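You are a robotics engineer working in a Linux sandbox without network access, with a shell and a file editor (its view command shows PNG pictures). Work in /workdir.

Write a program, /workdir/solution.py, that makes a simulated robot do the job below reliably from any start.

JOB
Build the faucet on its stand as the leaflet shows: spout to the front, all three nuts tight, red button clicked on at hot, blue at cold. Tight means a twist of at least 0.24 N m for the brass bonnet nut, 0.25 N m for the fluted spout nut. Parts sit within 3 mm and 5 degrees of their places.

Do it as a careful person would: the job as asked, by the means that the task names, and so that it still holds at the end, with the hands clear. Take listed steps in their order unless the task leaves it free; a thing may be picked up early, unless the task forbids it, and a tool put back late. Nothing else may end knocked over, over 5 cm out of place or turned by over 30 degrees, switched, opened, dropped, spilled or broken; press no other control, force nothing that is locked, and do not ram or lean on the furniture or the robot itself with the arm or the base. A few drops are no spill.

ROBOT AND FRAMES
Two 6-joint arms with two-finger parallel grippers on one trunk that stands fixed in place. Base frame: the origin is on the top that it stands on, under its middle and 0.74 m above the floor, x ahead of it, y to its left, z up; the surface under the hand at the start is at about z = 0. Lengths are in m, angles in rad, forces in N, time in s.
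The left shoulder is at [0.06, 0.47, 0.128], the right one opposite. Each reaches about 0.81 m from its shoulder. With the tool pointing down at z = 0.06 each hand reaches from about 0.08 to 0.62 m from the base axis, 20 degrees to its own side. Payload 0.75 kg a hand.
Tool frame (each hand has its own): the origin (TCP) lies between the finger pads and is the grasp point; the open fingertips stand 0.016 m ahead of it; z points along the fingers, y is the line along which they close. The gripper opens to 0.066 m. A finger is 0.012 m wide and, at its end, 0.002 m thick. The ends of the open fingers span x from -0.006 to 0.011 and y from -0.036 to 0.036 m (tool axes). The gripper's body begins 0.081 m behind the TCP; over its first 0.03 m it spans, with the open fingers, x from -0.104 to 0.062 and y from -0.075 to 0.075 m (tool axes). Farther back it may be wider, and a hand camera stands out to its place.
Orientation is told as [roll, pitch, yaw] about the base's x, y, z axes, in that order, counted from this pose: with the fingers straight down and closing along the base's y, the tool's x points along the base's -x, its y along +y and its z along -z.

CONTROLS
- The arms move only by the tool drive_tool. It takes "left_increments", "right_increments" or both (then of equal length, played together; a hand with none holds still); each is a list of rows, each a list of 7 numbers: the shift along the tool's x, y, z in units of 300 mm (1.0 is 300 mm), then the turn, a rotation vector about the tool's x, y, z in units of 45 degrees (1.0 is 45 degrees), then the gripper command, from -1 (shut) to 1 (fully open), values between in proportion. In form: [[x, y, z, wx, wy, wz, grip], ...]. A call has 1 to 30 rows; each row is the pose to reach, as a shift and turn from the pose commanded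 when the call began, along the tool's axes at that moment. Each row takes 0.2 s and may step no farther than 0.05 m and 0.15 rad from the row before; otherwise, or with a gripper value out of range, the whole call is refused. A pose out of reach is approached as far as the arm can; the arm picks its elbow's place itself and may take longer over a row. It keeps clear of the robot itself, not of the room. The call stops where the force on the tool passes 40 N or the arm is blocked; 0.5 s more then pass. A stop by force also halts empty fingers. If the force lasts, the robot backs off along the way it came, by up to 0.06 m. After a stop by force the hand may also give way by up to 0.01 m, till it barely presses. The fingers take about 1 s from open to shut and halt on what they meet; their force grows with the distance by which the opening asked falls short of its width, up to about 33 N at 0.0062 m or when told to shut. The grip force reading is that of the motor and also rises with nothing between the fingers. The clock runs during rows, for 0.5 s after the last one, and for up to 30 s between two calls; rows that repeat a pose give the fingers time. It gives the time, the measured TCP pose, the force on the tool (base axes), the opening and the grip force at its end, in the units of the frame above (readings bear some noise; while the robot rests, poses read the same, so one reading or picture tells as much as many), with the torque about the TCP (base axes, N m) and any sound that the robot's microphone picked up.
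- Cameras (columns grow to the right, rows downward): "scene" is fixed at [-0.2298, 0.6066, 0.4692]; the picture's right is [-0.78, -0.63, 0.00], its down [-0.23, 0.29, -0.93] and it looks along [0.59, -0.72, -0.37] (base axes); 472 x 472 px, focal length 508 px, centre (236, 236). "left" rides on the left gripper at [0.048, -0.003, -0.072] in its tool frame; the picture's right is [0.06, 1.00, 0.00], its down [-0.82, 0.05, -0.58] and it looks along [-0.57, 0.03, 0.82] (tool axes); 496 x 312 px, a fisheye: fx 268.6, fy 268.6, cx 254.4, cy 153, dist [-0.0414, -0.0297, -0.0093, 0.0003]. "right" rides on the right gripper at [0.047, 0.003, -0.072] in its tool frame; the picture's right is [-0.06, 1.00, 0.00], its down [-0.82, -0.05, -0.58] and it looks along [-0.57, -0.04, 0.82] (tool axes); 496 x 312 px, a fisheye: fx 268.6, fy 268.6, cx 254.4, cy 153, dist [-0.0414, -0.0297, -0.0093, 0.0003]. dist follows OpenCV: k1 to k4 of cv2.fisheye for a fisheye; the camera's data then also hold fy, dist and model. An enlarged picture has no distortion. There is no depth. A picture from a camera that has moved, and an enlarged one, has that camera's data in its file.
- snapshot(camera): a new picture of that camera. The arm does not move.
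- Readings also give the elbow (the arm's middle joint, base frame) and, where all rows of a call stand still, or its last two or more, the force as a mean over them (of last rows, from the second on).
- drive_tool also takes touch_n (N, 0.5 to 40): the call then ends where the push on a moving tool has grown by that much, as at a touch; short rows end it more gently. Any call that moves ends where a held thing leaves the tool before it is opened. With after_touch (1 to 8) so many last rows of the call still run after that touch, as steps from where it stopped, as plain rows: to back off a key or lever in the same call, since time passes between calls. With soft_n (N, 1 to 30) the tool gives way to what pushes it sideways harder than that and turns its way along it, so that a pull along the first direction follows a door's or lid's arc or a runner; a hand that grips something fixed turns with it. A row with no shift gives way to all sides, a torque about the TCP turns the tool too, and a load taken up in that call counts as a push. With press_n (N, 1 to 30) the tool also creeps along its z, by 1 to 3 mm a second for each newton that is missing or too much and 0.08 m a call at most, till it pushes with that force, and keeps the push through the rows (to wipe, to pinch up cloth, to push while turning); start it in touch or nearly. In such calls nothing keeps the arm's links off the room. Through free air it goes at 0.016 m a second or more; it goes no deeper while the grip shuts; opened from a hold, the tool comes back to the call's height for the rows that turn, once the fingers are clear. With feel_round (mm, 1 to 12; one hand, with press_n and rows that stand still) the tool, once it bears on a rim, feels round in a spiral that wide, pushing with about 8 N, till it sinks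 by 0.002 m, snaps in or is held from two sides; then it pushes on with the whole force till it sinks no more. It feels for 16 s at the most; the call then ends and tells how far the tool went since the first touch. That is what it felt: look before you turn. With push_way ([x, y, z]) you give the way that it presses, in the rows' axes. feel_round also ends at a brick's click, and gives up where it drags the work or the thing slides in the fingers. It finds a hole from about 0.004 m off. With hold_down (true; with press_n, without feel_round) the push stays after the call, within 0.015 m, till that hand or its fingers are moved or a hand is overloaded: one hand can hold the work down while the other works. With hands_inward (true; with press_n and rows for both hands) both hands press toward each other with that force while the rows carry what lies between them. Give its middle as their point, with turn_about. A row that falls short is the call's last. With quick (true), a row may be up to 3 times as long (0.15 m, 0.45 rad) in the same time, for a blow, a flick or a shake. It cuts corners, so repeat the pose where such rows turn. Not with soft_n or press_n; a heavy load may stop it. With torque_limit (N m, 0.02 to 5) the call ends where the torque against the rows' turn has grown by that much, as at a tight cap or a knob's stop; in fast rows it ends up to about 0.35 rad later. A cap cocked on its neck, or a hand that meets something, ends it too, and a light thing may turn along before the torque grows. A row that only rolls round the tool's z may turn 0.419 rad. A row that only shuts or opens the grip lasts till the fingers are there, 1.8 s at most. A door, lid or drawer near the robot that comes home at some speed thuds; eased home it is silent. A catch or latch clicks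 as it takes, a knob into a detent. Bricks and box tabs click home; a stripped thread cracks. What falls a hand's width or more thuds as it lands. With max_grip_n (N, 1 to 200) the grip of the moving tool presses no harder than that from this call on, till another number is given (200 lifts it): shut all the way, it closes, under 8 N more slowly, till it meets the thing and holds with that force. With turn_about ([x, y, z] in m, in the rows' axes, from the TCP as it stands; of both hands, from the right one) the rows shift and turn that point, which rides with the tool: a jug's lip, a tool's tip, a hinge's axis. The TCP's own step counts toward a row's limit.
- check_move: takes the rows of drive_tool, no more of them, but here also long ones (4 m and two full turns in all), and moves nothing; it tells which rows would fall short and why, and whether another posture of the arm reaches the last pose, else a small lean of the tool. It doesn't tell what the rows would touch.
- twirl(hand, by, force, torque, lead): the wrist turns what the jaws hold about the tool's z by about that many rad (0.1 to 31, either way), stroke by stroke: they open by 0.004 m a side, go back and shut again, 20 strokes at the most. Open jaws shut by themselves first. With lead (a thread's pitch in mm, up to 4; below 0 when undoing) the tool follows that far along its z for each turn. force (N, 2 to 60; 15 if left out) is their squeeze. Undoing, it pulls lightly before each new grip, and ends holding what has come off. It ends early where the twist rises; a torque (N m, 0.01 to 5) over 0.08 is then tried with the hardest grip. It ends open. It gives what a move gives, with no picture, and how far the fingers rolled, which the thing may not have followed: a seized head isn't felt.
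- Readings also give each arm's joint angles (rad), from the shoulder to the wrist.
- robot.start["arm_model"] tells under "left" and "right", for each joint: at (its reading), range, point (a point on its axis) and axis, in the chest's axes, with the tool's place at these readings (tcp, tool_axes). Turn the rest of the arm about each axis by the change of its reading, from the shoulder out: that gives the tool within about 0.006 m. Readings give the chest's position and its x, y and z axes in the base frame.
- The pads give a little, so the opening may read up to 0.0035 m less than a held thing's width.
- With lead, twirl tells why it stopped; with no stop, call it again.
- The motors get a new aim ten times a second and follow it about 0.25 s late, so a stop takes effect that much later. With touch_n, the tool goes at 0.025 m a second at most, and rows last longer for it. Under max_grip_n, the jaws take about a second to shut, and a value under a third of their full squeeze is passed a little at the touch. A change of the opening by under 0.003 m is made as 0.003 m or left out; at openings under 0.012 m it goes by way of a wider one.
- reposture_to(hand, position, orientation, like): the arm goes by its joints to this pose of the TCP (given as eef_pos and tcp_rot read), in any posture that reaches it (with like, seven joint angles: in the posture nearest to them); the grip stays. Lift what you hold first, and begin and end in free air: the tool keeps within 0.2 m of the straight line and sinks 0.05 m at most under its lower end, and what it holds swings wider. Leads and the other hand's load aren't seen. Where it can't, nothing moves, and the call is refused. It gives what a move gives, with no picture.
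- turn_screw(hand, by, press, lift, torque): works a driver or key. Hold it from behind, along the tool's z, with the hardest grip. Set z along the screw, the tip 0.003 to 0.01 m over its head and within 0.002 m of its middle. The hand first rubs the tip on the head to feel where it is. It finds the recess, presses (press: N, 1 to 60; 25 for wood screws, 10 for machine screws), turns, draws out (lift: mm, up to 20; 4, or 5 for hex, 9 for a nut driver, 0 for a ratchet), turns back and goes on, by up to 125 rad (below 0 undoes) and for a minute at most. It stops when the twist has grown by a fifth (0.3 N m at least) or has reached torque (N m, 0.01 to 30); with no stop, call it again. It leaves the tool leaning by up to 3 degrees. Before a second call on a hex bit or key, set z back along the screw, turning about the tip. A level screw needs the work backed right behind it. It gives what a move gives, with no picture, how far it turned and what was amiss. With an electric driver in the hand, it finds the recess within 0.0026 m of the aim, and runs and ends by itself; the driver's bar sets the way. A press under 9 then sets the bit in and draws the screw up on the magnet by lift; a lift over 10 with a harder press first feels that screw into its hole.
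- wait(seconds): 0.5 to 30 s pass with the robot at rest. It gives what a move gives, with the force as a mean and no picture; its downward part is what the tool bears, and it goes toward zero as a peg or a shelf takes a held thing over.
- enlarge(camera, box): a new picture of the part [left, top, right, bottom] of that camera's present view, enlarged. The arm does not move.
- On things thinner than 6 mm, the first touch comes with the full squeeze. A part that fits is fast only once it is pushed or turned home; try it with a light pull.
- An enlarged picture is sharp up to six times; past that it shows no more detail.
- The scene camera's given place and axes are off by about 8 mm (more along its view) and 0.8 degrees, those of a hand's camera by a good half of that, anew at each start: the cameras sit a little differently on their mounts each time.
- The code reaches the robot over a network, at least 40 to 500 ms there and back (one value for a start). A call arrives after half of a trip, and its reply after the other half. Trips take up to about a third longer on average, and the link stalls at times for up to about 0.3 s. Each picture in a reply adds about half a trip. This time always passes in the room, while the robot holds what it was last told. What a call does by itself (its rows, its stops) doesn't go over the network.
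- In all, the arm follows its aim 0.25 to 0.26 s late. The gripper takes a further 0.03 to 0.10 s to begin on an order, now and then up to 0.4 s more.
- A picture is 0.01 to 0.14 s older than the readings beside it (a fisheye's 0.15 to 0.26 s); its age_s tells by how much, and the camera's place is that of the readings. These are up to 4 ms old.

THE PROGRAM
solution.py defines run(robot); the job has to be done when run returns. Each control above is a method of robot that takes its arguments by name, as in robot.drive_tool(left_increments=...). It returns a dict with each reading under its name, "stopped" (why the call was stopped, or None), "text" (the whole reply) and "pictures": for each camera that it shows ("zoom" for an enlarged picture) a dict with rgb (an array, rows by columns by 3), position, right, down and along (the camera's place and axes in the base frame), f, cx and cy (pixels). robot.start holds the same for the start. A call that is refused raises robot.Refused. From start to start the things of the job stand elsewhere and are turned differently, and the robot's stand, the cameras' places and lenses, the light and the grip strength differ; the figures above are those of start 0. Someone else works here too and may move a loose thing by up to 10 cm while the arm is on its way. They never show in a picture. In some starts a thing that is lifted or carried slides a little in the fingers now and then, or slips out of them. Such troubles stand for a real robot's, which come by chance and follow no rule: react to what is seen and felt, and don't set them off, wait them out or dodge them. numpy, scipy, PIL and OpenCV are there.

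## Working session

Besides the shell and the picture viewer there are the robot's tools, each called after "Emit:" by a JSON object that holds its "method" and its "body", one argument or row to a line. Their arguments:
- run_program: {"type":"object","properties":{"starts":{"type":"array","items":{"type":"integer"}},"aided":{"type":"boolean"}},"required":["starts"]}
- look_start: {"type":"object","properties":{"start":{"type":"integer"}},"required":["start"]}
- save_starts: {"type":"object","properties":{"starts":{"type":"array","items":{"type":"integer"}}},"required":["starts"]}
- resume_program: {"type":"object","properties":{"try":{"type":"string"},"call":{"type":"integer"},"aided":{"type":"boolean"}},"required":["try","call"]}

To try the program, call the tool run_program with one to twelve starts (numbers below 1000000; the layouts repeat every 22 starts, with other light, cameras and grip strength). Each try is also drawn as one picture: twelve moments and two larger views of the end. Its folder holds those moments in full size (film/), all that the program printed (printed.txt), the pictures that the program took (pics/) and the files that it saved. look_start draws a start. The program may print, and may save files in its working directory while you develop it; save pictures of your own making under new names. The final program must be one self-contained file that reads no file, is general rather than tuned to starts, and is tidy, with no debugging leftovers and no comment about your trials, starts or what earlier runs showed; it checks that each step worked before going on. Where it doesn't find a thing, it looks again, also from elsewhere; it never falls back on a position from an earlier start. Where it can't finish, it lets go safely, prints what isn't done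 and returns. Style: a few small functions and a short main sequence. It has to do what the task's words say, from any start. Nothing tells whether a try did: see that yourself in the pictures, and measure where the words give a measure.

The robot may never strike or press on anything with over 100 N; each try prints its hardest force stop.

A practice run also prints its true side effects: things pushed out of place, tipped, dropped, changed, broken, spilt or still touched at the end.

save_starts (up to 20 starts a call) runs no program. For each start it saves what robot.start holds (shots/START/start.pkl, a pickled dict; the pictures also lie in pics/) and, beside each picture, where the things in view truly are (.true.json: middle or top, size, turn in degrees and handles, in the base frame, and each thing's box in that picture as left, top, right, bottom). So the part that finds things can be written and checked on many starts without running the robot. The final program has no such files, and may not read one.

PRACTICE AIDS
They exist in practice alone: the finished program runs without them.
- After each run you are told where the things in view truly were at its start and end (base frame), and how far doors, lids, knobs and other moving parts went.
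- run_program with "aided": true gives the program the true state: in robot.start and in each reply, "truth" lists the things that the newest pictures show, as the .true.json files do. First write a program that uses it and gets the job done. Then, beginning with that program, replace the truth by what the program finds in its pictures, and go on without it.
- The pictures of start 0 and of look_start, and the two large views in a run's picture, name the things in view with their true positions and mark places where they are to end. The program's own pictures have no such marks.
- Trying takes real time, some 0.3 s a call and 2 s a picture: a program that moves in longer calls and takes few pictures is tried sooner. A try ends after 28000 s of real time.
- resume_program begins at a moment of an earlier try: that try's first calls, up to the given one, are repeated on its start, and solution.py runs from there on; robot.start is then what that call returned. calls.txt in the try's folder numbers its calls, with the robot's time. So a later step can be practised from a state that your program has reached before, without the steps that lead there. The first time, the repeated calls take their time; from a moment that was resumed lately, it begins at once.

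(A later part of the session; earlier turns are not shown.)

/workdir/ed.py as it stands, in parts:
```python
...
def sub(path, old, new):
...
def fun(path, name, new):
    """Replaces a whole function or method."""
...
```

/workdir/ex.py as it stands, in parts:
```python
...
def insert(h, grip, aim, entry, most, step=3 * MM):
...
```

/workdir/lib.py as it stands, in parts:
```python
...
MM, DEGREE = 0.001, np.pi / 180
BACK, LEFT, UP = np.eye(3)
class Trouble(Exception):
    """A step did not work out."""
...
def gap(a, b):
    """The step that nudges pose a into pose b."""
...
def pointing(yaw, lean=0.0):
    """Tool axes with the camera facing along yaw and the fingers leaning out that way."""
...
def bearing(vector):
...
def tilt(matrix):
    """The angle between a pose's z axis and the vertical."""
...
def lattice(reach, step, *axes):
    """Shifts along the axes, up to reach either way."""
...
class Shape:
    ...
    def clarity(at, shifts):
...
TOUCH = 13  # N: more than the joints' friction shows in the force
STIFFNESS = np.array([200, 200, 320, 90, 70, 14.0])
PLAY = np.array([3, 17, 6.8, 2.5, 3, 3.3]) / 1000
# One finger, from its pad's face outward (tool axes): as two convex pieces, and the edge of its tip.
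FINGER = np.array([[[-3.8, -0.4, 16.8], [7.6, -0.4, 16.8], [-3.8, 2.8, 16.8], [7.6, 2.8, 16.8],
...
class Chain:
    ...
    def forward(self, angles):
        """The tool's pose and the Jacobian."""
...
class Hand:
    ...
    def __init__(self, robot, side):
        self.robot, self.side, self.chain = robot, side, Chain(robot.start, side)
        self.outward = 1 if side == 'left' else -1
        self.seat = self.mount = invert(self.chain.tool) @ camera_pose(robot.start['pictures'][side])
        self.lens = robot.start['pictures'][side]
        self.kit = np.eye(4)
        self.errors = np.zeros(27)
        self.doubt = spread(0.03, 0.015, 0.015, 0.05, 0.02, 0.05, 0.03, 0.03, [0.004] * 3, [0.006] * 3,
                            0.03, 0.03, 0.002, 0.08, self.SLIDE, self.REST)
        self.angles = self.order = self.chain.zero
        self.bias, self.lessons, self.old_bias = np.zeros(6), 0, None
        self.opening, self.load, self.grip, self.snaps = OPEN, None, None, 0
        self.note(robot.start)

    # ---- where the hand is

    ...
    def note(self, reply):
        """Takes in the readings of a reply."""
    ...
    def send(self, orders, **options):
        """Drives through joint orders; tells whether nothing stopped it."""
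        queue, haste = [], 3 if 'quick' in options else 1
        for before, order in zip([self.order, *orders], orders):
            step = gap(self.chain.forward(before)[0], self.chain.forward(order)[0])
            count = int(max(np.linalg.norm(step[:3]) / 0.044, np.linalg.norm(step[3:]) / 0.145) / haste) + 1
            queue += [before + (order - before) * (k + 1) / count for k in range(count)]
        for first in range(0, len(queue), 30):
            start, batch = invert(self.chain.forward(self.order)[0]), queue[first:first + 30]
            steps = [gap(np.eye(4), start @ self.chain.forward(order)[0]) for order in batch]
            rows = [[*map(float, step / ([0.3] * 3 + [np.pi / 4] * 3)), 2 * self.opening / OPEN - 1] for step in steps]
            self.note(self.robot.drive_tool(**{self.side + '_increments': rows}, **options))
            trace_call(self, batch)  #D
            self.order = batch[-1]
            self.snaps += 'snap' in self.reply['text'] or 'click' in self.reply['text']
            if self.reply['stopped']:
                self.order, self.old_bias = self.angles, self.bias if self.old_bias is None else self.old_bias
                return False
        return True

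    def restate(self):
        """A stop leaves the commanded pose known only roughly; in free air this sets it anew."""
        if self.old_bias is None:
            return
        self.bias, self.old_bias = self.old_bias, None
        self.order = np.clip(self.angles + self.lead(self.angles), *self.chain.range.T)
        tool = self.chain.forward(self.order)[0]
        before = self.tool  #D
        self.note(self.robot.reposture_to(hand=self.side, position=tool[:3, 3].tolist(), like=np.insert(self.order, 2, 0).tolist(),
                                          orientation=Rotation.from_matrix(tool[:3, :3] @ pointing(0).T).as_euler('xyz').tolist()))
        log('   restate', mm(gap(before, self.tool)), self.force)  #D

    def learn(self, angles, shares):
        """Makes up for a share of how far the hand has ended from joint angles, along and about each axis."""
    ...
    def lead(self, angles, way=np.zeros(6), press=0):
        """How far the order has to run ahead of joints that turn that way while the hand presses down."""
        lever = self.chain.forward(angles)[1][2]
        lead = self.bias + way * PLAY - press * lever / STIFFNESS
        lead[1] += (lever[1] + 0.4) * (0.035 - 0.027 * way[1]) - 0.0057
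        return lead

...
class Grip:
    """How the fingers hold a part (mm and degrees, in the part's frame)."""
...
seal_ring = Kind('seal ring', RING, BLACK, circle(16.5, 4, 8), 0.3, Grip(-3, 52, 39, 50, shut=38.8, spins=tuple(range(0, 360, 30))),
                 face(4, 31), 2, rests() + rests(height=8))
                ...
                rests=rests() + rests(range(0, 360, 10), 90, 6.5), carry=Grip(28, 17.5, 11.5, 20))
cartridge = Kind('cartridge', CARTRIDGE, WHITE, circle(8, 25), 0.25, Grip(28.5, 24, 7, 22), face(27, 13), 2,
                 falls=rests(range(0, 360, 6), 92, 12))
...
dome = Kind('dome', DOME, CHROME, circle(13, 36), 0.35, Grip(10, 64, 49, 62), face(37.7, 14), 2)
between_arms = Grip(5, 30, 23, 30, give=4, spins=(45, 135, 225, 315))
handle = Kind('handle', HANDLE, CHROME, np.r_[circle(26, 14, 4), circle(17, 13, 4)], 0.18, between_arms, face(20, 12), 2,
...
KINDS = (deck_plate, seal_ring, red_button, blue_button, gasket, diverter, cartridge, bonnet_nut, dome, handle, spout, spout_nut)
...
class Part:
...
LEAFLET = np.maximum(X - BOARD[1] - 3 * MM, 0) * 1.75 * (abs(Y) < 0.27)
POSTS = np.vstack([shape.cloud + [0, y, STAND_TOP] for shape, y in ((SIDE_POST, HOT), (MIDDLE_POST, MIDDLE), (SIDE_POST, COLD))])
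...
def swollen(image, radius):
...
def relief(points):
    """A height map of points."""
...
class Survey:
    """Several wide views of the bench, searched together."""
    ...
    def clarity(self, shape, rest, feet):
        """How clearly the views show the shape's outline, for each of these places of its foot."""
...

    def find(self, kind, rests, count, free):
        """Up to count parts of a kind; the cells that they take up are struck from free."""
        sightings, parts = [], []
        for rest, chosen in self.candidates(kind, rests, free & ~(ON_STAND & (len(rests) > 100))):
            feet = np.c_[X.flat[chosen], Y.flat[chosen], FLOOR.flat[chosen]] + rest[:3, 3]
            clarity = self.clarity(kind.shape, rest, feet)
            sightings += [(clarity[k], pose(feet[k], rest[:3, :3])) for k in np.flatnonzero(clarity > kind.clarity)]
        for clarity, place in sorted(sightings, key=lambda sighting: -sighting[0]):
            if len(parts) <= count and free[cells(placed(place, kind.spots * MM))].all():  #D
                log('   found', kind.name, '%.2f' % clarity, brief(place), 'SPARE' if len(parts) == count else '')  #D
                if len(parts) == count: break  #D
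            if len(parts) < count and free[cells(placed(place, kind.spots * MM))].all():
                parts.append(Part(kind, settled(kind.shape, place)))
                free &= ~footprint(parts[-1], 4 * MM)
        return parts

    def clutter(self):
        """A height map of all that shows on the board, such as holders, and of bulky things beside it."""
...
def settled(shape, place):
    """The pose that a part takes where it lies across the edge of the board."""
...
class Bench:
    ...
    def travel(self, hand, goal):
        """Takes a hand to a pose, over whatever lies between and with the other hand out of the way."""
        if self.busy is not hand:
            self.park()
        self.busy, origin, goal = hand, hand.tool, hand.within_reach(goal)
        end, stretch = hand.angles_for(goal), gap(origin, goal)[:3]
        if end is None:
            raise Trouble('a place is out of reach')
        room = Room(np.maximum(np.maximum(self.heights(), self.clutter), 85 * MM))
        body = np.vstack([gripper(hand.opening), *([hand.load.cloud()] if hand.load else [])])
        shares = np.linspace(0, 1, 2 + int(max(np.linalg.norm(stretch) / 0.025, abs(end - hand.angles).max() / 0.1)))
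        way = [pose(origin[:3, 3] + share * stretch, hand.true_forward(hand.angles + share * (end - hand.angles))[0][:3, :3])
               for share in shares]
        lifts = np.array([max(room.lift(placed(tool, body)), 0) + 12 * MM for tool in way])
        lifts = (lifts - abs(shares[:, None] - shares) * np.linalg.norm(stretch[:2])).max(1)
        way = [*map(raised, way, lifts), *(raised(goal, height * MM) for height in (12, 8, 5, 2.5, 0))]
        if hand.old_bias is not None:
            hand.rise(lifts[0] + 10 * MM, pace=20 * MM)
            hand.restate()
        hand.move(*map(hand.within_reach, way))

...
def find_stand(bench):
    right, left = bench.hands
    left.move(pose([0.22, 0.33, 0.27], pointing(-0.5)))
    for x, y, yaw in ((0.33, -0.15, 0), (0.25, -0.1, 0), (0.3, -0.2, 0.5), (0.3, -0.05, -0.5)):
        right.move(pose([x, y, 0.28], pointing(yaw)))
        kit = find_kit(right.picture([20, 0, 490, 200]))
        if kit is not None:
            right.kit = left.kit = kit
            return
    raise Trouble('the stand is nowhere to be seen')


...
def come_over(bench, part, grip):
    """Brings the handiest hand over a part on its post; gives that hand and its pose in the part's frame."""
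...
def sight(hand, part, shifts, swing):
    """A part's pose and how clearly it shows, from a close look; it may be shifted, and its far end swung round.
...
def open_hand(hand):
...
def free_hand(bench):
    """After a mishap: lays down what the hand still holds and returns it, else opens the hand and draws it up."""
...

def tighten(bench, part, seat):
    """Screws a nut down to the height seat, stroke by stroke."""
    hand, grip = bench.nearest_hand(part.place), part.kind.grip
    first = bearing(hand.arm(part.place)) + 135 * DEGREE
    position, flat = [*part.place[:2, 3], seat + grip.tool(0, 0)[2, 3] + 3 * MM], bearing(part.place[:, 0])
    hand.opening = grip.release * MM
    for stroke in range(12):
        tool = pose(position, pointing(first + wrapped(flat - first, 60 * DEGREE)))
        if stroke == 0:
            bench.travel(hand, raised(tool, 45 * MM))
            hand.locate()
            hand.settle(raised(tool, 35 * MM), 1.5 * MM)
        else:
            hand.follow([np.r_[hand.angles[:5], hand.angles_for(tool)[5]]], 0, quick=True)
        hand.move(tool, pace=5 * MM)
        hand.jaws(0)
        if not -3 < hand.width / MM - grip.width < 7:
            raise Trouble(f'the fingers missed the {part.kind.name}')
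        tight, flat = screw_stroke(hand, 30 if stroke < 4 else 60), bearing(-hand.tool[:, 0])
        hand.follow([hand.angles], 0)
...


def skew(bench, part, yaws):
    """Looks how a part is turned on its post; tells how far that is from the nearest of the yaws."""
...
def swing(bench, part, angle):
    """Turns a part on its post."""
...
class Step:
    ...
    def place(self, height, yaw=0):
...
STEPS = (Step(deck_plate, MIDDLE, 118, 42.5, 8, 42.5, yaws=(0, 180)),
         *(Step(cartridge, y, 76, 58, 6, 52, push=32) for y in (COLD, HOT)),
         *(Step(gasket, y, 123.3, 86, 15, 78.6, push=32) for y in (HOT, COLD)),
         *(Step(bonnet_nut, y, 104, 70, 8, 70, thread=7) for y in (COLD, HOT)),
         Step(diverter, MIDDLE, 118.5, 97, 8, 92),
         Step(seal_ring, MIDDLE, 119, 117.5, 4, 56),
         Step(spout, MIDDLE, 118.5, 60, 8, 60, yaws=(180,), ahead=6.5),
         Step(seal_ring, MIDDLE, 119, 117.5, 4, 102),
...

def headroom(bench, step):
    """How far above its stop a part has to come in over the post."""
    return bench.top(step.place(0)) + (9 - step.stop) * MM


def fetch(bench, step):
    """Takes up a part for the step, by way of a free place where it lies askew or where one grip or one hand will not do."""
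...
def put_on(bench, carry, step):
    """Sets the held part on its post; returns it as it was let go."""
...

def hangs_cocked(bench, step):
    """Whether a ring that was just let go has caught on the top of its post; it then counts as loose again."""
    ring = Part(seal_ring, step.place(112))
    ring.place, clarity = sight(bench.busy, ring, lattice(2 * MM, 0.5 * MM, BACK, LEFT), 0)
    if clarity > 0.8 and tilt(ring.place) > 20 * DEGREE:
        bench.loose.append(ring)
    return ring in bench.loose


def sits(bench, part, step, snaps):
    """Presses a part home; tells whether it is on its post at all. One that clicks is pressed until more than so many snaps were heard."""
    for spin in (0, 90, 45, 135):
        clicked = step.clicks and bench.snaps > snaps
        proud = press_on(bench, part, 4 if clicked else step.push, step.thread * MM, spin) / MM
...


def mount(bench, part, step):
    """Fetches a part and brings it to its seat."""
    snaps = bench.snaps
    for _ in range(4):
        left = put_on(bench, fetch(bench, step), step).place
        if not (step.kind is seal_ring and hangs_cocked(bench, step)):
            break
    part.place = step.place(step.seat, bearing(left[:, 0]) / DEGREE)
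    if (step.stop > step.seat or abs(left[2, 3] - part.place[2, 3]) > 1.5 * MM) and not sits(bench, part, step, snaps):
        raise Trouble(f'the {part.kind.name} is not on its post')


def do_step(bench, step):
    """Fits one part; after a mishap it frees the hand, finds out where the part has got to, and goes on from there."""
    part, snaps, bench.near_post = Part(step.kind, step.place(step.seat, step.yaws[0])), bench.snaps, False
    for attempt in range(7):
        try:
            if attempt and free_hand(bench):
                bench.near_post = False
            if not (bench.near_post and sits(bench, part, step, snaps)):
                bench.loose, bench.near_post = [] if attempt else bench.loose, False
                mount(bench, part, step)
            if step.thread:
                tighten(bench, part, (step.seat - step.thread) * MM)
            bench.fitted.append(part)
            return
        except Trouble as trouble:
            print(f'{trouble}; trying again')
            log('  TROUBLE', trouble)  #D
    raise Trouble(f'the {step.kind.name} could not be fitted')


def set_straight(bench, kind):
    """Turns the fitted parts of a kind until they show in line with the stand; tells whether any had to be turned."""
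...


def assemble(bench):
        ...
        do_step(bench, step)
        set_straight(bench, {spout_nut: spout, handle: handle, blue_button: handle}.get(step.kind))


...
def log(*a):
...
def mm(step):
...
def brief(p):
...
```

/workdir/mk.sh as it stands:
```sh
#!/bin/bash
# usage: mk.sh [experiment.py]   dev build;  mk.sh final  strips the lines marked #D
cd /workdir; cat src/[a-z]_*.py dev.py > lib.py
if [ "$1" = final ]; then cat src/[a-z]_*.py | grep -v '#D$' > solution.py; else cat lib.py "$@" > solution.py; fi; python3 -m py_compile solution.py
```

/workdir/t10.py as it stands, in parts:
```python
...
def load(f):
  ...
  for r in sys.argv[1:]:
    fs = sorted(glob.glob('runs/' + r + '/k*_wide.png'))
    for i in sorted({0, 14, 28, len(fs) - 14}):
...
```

```bash
cd /workdir; cp -r src src_bak4; cat > e.py <<'EOF'
from ed import *
sub('e', "parts.append(Part(kind, settled(kind.shape, place)))", "parts.append(Part(kind, self.clearest(kind.shape, place, settled(kind.shape, place))))")
sub('e', "    def find(self, kind", '''    def clearest(self, shape, *places):
        return max(places, key=lambda place: self.clarity(shape, place, place[:3, 3] + lattice(2 * MM, MM, BACK, LEFT)).max())

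    def find(self, kind''')
sub('c', "lead = self.bias + way * PLAY - press * lever / STIFFNESS\n        lead[1] += (lever[1] + 0.4) * (0.035 - 0.027 * way[1]) - 0.0057",
 "lead = self.bias - SAG + way * PLAY - press * lever / STIFFNESS\n        lead[1] += (lever[1] + 0.4) * (0.035 - 0.027 * way[1])")
sub('c', "# One finger,", "SAG = np.array([0, 21, 6, 0, 0, 0]) / 1000\n# One finger,")
sub('c', """            if self.reply['stopped']:
                self.order, self.old_bias = self.angles, self.bias if self.old_bias is None else self.old_bias
                return False
""", """            if self.old_bias is None and (self.reply['stopped'] or self.force[2] > 2 * TOUCH):
                self.old_bias = self.bias
            if self.reply['stopped']:
                self.order = self.angles
                return False
""")
fun('c', 'restate', '''
    def restate(self):
        """Sets the commanded pose anew, in free air: at the start, after a stop and after a hard push it is known only roughly."""
        self.bias, self.old_bias = self.old_bias, None
        order = np.clip(self.angles + self.lead(self.angles), *self.chain.range.T)
        tool = self.chain.forward(order)[0]
        before = self.tool  #D
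        with suppress(self.robot.Refused):
            self.note(self.robot.reposture_to(hand=self.side, position=tool[:3, 3].tolist(), like=np.insert(order, 2, 0).tolist(),
                                              orientation=Rotation.from_matrix(tool[:3, :3] @ pointing(0).T).as_euler('xyz').tolist()))
            self.order = order
        log('   restate', mm(gap(before, self.tool)), self.force, self.order is order)  #D
''')
sub('c', "self.bias, self.lessons, self.old_bias = np.zeros(6), 0, None", "self.bias, self.old_bias, self.lessons = np.zeros(6), np.zeros(6), 0")
sub('c', "        self.note(robot.start)\n", "        self.note(robot.start)\n        self.restate()\n")
sub('f', "lifts = (lifts - abs(shares[:, None] - shares) * np.linalg.norm(stretch[:2])).max(1)", "lifts = (lifts - 0.5 * abs(shares[:, None] - shares) * np.linalg.norm(stretch[:2])).max(1)")
sub('d', "between_arms = Grip(5, 30, 23, 30, give=4,", "between_arms = Grip(5, 38, 23, 35, give=4,")
sub('d', "Grip(28.5, 24, 7, 22)", "Grip(30, 24, 7, 22)")
sub('g', "def tighten(bench, part, seat):\n    \"\"\"Screws a nut down to the height seat, stroke by stroke.\"\"\"", "def tighten(bench, part, seat, brisk=0):\n    \"\"\"Screws a nut down to the height seat, stroke by stroke; the first so many may be brisk.\"\"\"")
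sub('g', "30 if stroke < 4 else 60", "30 if stroke < brisk else 60")
sub('h', "ahead=6.5", "ahead=8")
fun('h', 'hangs_cocked', '''
def hangs_cocked(bench, step):
    """Whether a ring has caught on the top of its post; it then counts as loose."""
    ring = Part(seal_ring, step.place(112))
    hand, _ = come_over(bench, ring, seal_ring.grip)
    ring.place, clarity = sight(hand, ring, lattice(2 * MM, 0.5 * MM, BACK, LEFT), 0)
    if clarity > 0.8 and tilt(ring.place) > 20 * DEGREE:
        bench.loose.append(ring)
    return ring in bench.loose
''')
sub('h', "    for spin in (0, 90, 45, 135):\n", "    if step.kind is seal_ring and hangs_cocked(bench, step):\n        return False\n    for spin in (0, 90, 45, 135):\n")
fun('h', 'mount', '''
def mount(bench, part, step):
    """Fetches a part and brings it to its seat."""
    snaps = bench.snaps
    left = put_on(bench, fetch(bench, step), step).place
    part.place = step.place(step.seat, bearing(left[:, 0]) / DEGREE)
    if (step.stop > step.seat or abs(left[2, 3] - part.place[2, 3]) > 1.5 * MM) and not sits(bench, part, step, snaps):
        raise Trouble(f'the {part.kind.name} is not on its post')
''')
fun('h', 'do_step', '''
def do_step(bench, step):
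    """Fits one part; after a mishap it frees the hand, finds out where the part has got to, and goes on from there."""
    part, snaps, bench.near_post = Part(step.kind, step.place(step.seat, step.yaws[0])), bench.snaps, False
    for attempt in range(9):
        try:
            if attempt:
                bench.near_post &= free_hand(bench) is None
                bench.loose = [other for other in bench.loose if other.kind is not step.kind]
            afresh = not (bench.near_post and sits(bench, part, step, snaps))
            if afresh:
                mount(bench, part, step)
            if step.thread:
                tighten(bench, part, (step.seat - step.thread) * MM, brisk=4 * afresh)
            bench.fitted.append(part)
            return
        except Trouble as trouble:
            print(f'{trouble}; trying again')
            log('  TROUBLE', trouble)  #D
    raise Trouble(f'the {step.kind.name} could not be fitted')
''')
fun('h', 'set_straight', '''
def set_straight(bench, part, step):
    """Turns a fitted part until it shows in line with the stand. A spout that is turned the way in which its nut comes undone
    is taken a little farther, and the nut is tightened again."""
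    for _ in range(7):
        try:
            angle = skew(bench, part, step.yaws)
            if abs(angle) < min(2.8 * DEGREE, 3.5 * MM / part.kind.shape.size):
                return
            undoing = part.kind is spout and angle < 0
            swing(bench, part, undoing * 3 * DEGREE - angle)
            if undoing:
                tighten(bench, bench.fitted[-1], bench.fitted[-1].place[2, 3])
        except Trouble as trouble:
            print(f'{trouble}; trying again')
            log('  TROUBLE', trouble)  #D
            open_hand(bench.busy)
    raise Trouble(f'the {part.kind.name} cannot be set straight')
''')
sub('h', "        set_straight(bench, {spout_nut: spout, handle: handle, blue_button: handle}.get(step.kind))\n",
"""        for part, earlier in zip(bench.fitted, STEPS):
            if part.kind is MAY_TURN.get(step.kind):
                set_straight(bench, part, earlier)
""")
sub('h', "\n\ndef headroom", "MAY_TURN = {spout_nut: spout, handle: handle, blue_button: handle}\n\n\ndef headroom")
sub('dev.py', "            set_straight(bench, {spout_nut: spout, handle: handle, blue_button: handle}.get(step.kind))\n", """            for part, earlier in zip(bench.fitted, STEPS):
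                if part.kind is MAY_TURN.get(step.kind): set_straight(bench, part, earlier)
""")
EOF
python3 e.py; ./mk.sh; cat > t14.py <<'EOF'
import sys, glob, lib
from lib import *
from t10 import load
lib.log = lambda *a: None
for r in sys.argv[1:]:
    run = glob.glob('runs/' + r)[0]
    S = Survey([load(f) for f in sorted(glob.glob(run + '/k*_wide.png'))[:14]])
    free = (LEAFLET == 0) & (swollen(relief(POSTS), 2 * MM) == 0)
    for k in KINDS:
        for p in S.find(k, k.rests, k.count, free):
            if k in (handle, diverter, spout) or tilt(p.place) > 0.01: print(r, k.name, brief(p.place))
    S.clutter()
EOF
python3 t14.py 059_start57 060_start59 060_start67 060_start69 060_start61
```

```text
059_start57 diverter (148.0 -284.0 18.5 y150 t90.0)
059_start57 handle (-102.0 250.0 2.1 y6 t11.3)
059_start57 handle (40.0 -298.0 12.0 y0 t0.0)
059_start57 spout (150.0 172.0 13.0 y90 t3.0)
060_start59 diverter (194.0 -340.0 0.0 y0 t0.0)
060_start59 handle (-102.0 252.0 2.1 y0 t11.3)
060_start59 handle (40.0 -298.0 12.0 y0 t0.0)
060_start59 spout (150.0 172.0 13.0 y90 t3.0)
060_start67 diverter (92.0 -310.0 12.0 y0 t0.0)
060_start67 handle (-106.0 322.0 0.0 y30 t0.0)
060_start67 handle (40.0 -298.0 12.0 y0 t0.0)
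060_start67 spout (150.0 172.0 13.0 y90 t3.0)
060_start69 diverter (96.0 -356.0 0.0 y0 t0.0)
060_start69 handle (-116.0 314.0 1.3 y78 t7.2)
060_start69 handle (40.0 -298.0 12.0 y0 t0.0)
060_start69 spout (150.0 172.0 13.0 y90 t3.0)
060_start61 diverter (96.0 -250.0 12.0 y0 t0.0)
060_start61 handle (-118.0 286.0 0.0 y24 t0.0)
060_start61 handle (40.0 -298.0 12.0 y0 t0.0)
060_start61 spout (150.0 172.0 13.0 y90 t3.0)
```

```bash
cd /workdir; cat > e.py <<'EOF'
from ed import *
sub('e', "self.clearest(kind.shape, place, settled(kind.shape, place))", "self.resting(kind.shape, place)")
fun('e', 'clearest', '''
    def resting(self, shape, place):
        """How a part near the board's edge rests: tipped steeply across it only if the views bear that out."""
        tipped = settled(shape, place)
        if tilt(tipped) < 0.35:
            return tipped
        return max(place, tipped, key=lambda way: self.clarity(shape, way, way[:3, 3] + lattice(2 * MM, MM, BACK, LEFT)).max())
''')
EOF
python3 e.py; ./mk.sh; python3 t14.py 060_start67 060_start69; cat t4.py | head -30; python3 t4.py 0 2>&1 | tail -24 | cut -c1-140;
```

```text
060_start67 diverter (92.0 -310.0 12.0 y0 t0.0)
060_start67 handle (-106.0 322.0 2.1 y30 t11.3)
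060_start67 handle (40.0 -298.0 12.0 y0 t0.0)
060_start67 spout (150.0 172.0 13.0 y90 t3.0)
060_start69 diverter (96.0 -356.0 0.0 y0 t0.0)
060_start69 handle (-116.0 314.0 1.3 y78 t7.2)
060_start69 handle (40.0 -298.0 12.0 y0 t0.0)
060_start69 spout (150.0 172.0 13.0 y90 t3.0)
import sys, json, glob, pickle, time
import lib
from lib import *
NAME={'plate':deck_plate,'seal ring':seal_ring,'red':red_button,'blue':blue_button,'gasket':gasket,'diverter':diverter,'cartridge':cartridge,'bonnet':bonnet_nut,'dome':dome,'handle':handle,'swing':spout,'spout nut':spout_nut}
HOME={deck_plate:[(120,0,12)],seal_ring:[(150,-246,20),(150,-316,20)],red_button:[(92,266,12)],blue_button:[(92,200,12)],gasket:[(-44,252,20.4),(-44,-252,20.4)],diverter:[(96,-250,12)],cartridge:[(-44,196,12),(-44,-196,12)],bonnet_nut:[(-38,326,12),(-38,-316,12)],dome:[(26,208,12),(26,-208,12)],handle:[(40,298,12),(40,-298,12)],spout:[(149,172,13)],spout_nut:[(110,-180,12)]}
class R: pass
for s in map(int,sys.argv[1:]):
    r=R(); r.start=pickle.load(open('shots/%d/start.pkl'%s,'rb'))
    x0=0.289 if s in (0,1,3,6,8,10,12,13,15,17,18,19) else 0.389
    T={}
    for f in sorted(glob.glob('shots/%d/pics/*.true.json'%s)):
        for t in json.load(open(f))['things']: T[(t['name'],tuple(t['centre']))]=t
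    b=Bench(r)
    for h in b.hands: h.kit=pose((x0,-0.08,0))
    for k,homes in HOME.items():
        ts=[t for t in T.values() if any(n in t['name'] and kk is k for n,kk in NAME.items())]
        for hm in homes:
            p=pose(np.array(hm)*MM)
            if k is spout: p=upright(.149,.172,.012)@rests((90,),3,1)[0]
            else:
                for t in ts:
                    c=np.array(t['centre'])-[x0,-.08,0]
                    if len(homes)==1 or (k is not seal_ring and c[1]*hm[1]>0):
                        p=upright(c[0],c[1],max(t['foot_top_z'][0],0),np.radians(t['yaw']+90))
                        if t['tilt']>80: p=upright(.150,-.286,.012)@rests((150,),90,6.5)[0]
                        elif t['tilt']>3: p=settled(k.shape,p); print('settled',brief(p),t['tilt'],t['foot_top_z'])
            b.loose.append(Part(k,p))
    out=[]
    lib.log=lambda *a: out.append(' '.join(map(str,a)))
    last=[0]
Traceback (most recent call last):
  File "/workdir/t4.py", line 13, in <module>
    b=Bench(r)
  File "/workdir/lib.py", line 1016, in __init__
    self.hands = Hand(robot, 'right'), Hand(robot, 'left')
                 ~~~~^^^^^^^^^^^^^^^^
  File "/workdir/lib.py", line 505, in __init__
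    self.restate()
    ~~~~~~~~~~~~^^
  File "/workdir/lib.py", line 655, in restate
    with suppress(self.robot.Refused):
                  ^^^^^^^^^^^^^^^^^^
AttributeError: 'R' object has no attribute 'Refused'
```

```bash
cd /workdir; cat > e.py <<'EOF'
from ed import *
sub('c', "        self.note(robot.start)\n        self.restate()\n", "        self.note(robot.start)\n")
sub('f', "    right, left = bench.hands\n", "    right, left = bench.hands\n    right.restate()\n    left.restate()\n")
EOF
python3 e.py; ./mk.sh; python3 t4.py 0 2 2>&1 | tail -48 | cut -c1-140; ./mk.sh full.py
```

```text
0 8.9s
  plan deck plate right 0.5 (120.0 1.9 29.5 h90 l0) -> (0.0 1.9 60.0 h90 l0)
  plan cartridge right 0.0 (-41.7 -193.7 58.0 h45 l0) -> (1.3 -100.3 104.0 h45 l0)
  plan cartridge left 0.0 (-42.0 193.4 58.0 h-60 l0) -> (0.9 100.0 104.0 h-60 l0)
  plan gasket left 0.0 (-42.0 250.4 34.0 h-60 l0) -> (0.9 100.0 100.0 h-60 l0)
  plan gasket right 0.0 (-41.4 -251.0 34.0 h30 l0) -> (1.3 -100.3 100.0 h45 l0)
  plan bonnet nut right 0.1 (-35.1 -315.0 34.0 h-0 l0) -> (1.3 -100.3 92.0 h45 l0)
  plan bonnet nut left 0.0 (-35.8 324.5 34.0 h-52 l0) -> (1.0 100.0 92.0 h-60 l0)
  plan diverter right 0.0 (96.6 -249.0 52.0 h30 l0) -> (0.9 1.6 137.0 h60 l0)
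  plan seal ring right 4.3 (150.2 -246.0 33.9 h-0 l8) -> (0.1 0.2 131.4 h60 l8)
  plan spout left 6.7 (149.0 225.1 43.6 h-90 l5) -> (-148.4 49.2 26.6 h-60 l3)
  plan spout right 2.3 (-123.0 9.0 51.3 h30 l11) -> (-0.3 1.9 108.5 h98 l0)
  plan seal ring right 2.8 (150.9 -315.5 33.5 h30 l4) -> (0.5 0.9 131.0 h60 l4)
  plan spout nut right 0.1 (111.8 -179.5 36.0 h15 l0) -> (0.9 1.6 136.3 h60 l0)
  plan dome right 0.0 (28.6 -207.0 38.0 h30 l0) -> (1.3 -100.3 82.0 h45 l0)
  plan dome left 0.0 (28.0 206.4 38.0 h-60 l0) -> (0.9 100.0 82.0 h-60 l0)
  plan handle left 0.1 (41.3 296.7 33.0 h-45 l0) -> (1.3 100.3 115.0 h-45 l0)
  plan handle right 0.1 (41.3 -296.7 33.0 h45 l0) -> (1.3 -100.3 115.0 h45 l0)
  plan red button left 0.0 (94.3 263.7 31.0 h-45 l0) -> (1.0 100.0 134.3 h-60 l0)
  plan blue button left 6.4 (93.0 198.4 31.0 h-60 l0) -> (-120.0 118.1 19.0 h-90 l0)
  plan blue button right 0.3 (-120.0 121.9 19.0 h90 l0) -> (1.3 -100.3 134.3 h45 l0)
2 10.6s
  plan deck plate right 7.1 (120.0 -1.7 31.0 h90 l17) -> (0.0 -1.7 61.5 h90 l17)
  plan cartridge right 0.0 (-41.4 -194.1 58.0 h30 l0) -> (1.3 -100.3 104.0 h45 l0)
  plan cartridge left 2.5 (-42.9 194.9 58.9 h-45 l8) -> (0.1 101.4 104.9 h-60 l8)
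  plan gasket left 3.0 (-42.9 251.9 34.9 h-45 l8) -> (0.1 101.4 100.9 h-60 l8)
  plan gasket right 0.0 (-41.4 -251.0 34.0 h30 l0) -> (1.3 -100.3 100.0 h45 l0)
  plan bonnet nut right 0.0 (-35.1 -315.0 34.0 h-0 l0) -> (1.3 -100.3 92.0 h45 l0)
  plan bonnet nut left 3.5 (-40.9 321.8 34.9 h-46 l8) -> (0.1 101.4 92.9 h-60 l8)
  plan diverter right 5.0 (190.5 -320.7 41.5 h25 l17) -> (-1.2 -1.2 138.5 h45 l17)
  plan seal ring right 3.7 (150.2 -246.0 33.9 h-0 l8) -> (0.1 0.1 131.4 h45 l8)
  plan spout left 11.7 (149.0 228.5 44.0 h-90 l11) -> (-150.1 52.2 26.5 h-60 l19)
  plan spout right 3.1 (-123.8 8.6 51.7 h31 l12) -> (-0.1 1.0 109.0 h98 l4)
  plan seal ring right 2.9 (150.2 -316.0 33.9 h-0 l8) -> (0.1 0.1 131.4 h45 l8)
  plan spout nut right 0.1 (111.8 -179.5 36.0 h15 l0) -> (1.3 1.3 136.3 h45 l0)
  plan dome right 0.0 (28.6 -207.0 38.0 h30 l0) -> (1.3 -100.3 82.0 h45 l0)
  plan dome left 3.5 (26.5 208.5 39.2 h-45 l12) -> (-0.3 102.2 83.2 h-60 l12)
  plan handle left 4.1 (-111.8 217.0 21.9 h-0 l8) -> (0.1 101.5 115.9 h-45 l8)
  plan handle right 0.0 (47.8 -323.4 33.0 h18 l0) -> (1.3 -100.3 115.0 h45 l0)
  plan red button left 3.3 (93.2 264.9 31.9 h-30 l8) -> (0.1 101.4 135.2 h-60 l8)
  plan blue button left 7.4 (92.9 199.5 31.5 h-30 l4) -> (-120.0 103.9 19.5 h-90 l4)
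  plan blue button right 0.4 (-120.0 106.9 19.0 h90 l0) -> (1.3 -100.3 134.3 h45 l0)
```

```bash
cd /workdir; wc -l src/*.py solution.py; cat mk.sh; cat full.py
```

```text
   287 src/a_geometry.py
   130 src/b_shapes.py
   337 src/c_hand.py
   100 src/d_parts.py
   154 src/e_scene.py
   213 src/f_bench.py
   278 src/g_skills.py
   178 src/h_steps.py
  1814 solution.py
  3491 total
#!/bin/bash
# usage: mk.sh [experiment.py]   dev build;  mk.sh final  strips the lines marked #D
cd /workdir; cat src/[a-z]_*.py dev.py > lib.py
if [ "$1" = final ]; then cat src/[a-z]_*.py | grep -v '#D$' > solution.py; else cat lib.py "$@" > solution.py; fi; python3 -m py_compile solution.py

# dev: the real program, but it gives up early when a step takes too many calls
import traceback
STEP_CALLS, ALL_CALLS = 420, 2000
_checkpoint, _mark = checkpoint, [0]
def checkpoint(bench, step):
    _mark[0] = bench.hands[0].robot.n; _checkpoint(bench, step)
_trace_call = trace_call
def trace_call(h, batch):
    _trace_call(h, batch)
    if h.robot.n - _mark[0] > STEP_CALLS or h.robot.n > ALL_CALLS: raise SystemError('too many calls')
_run = run
def run(robot):
    try:
        _run(robot)
    except Exception as e:
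        log('  CRASH', traceback.format_exc()[-1500:]); print('CRASH', repr(e))
    log('== END', time.strftime('%H:%M:%S'))
```

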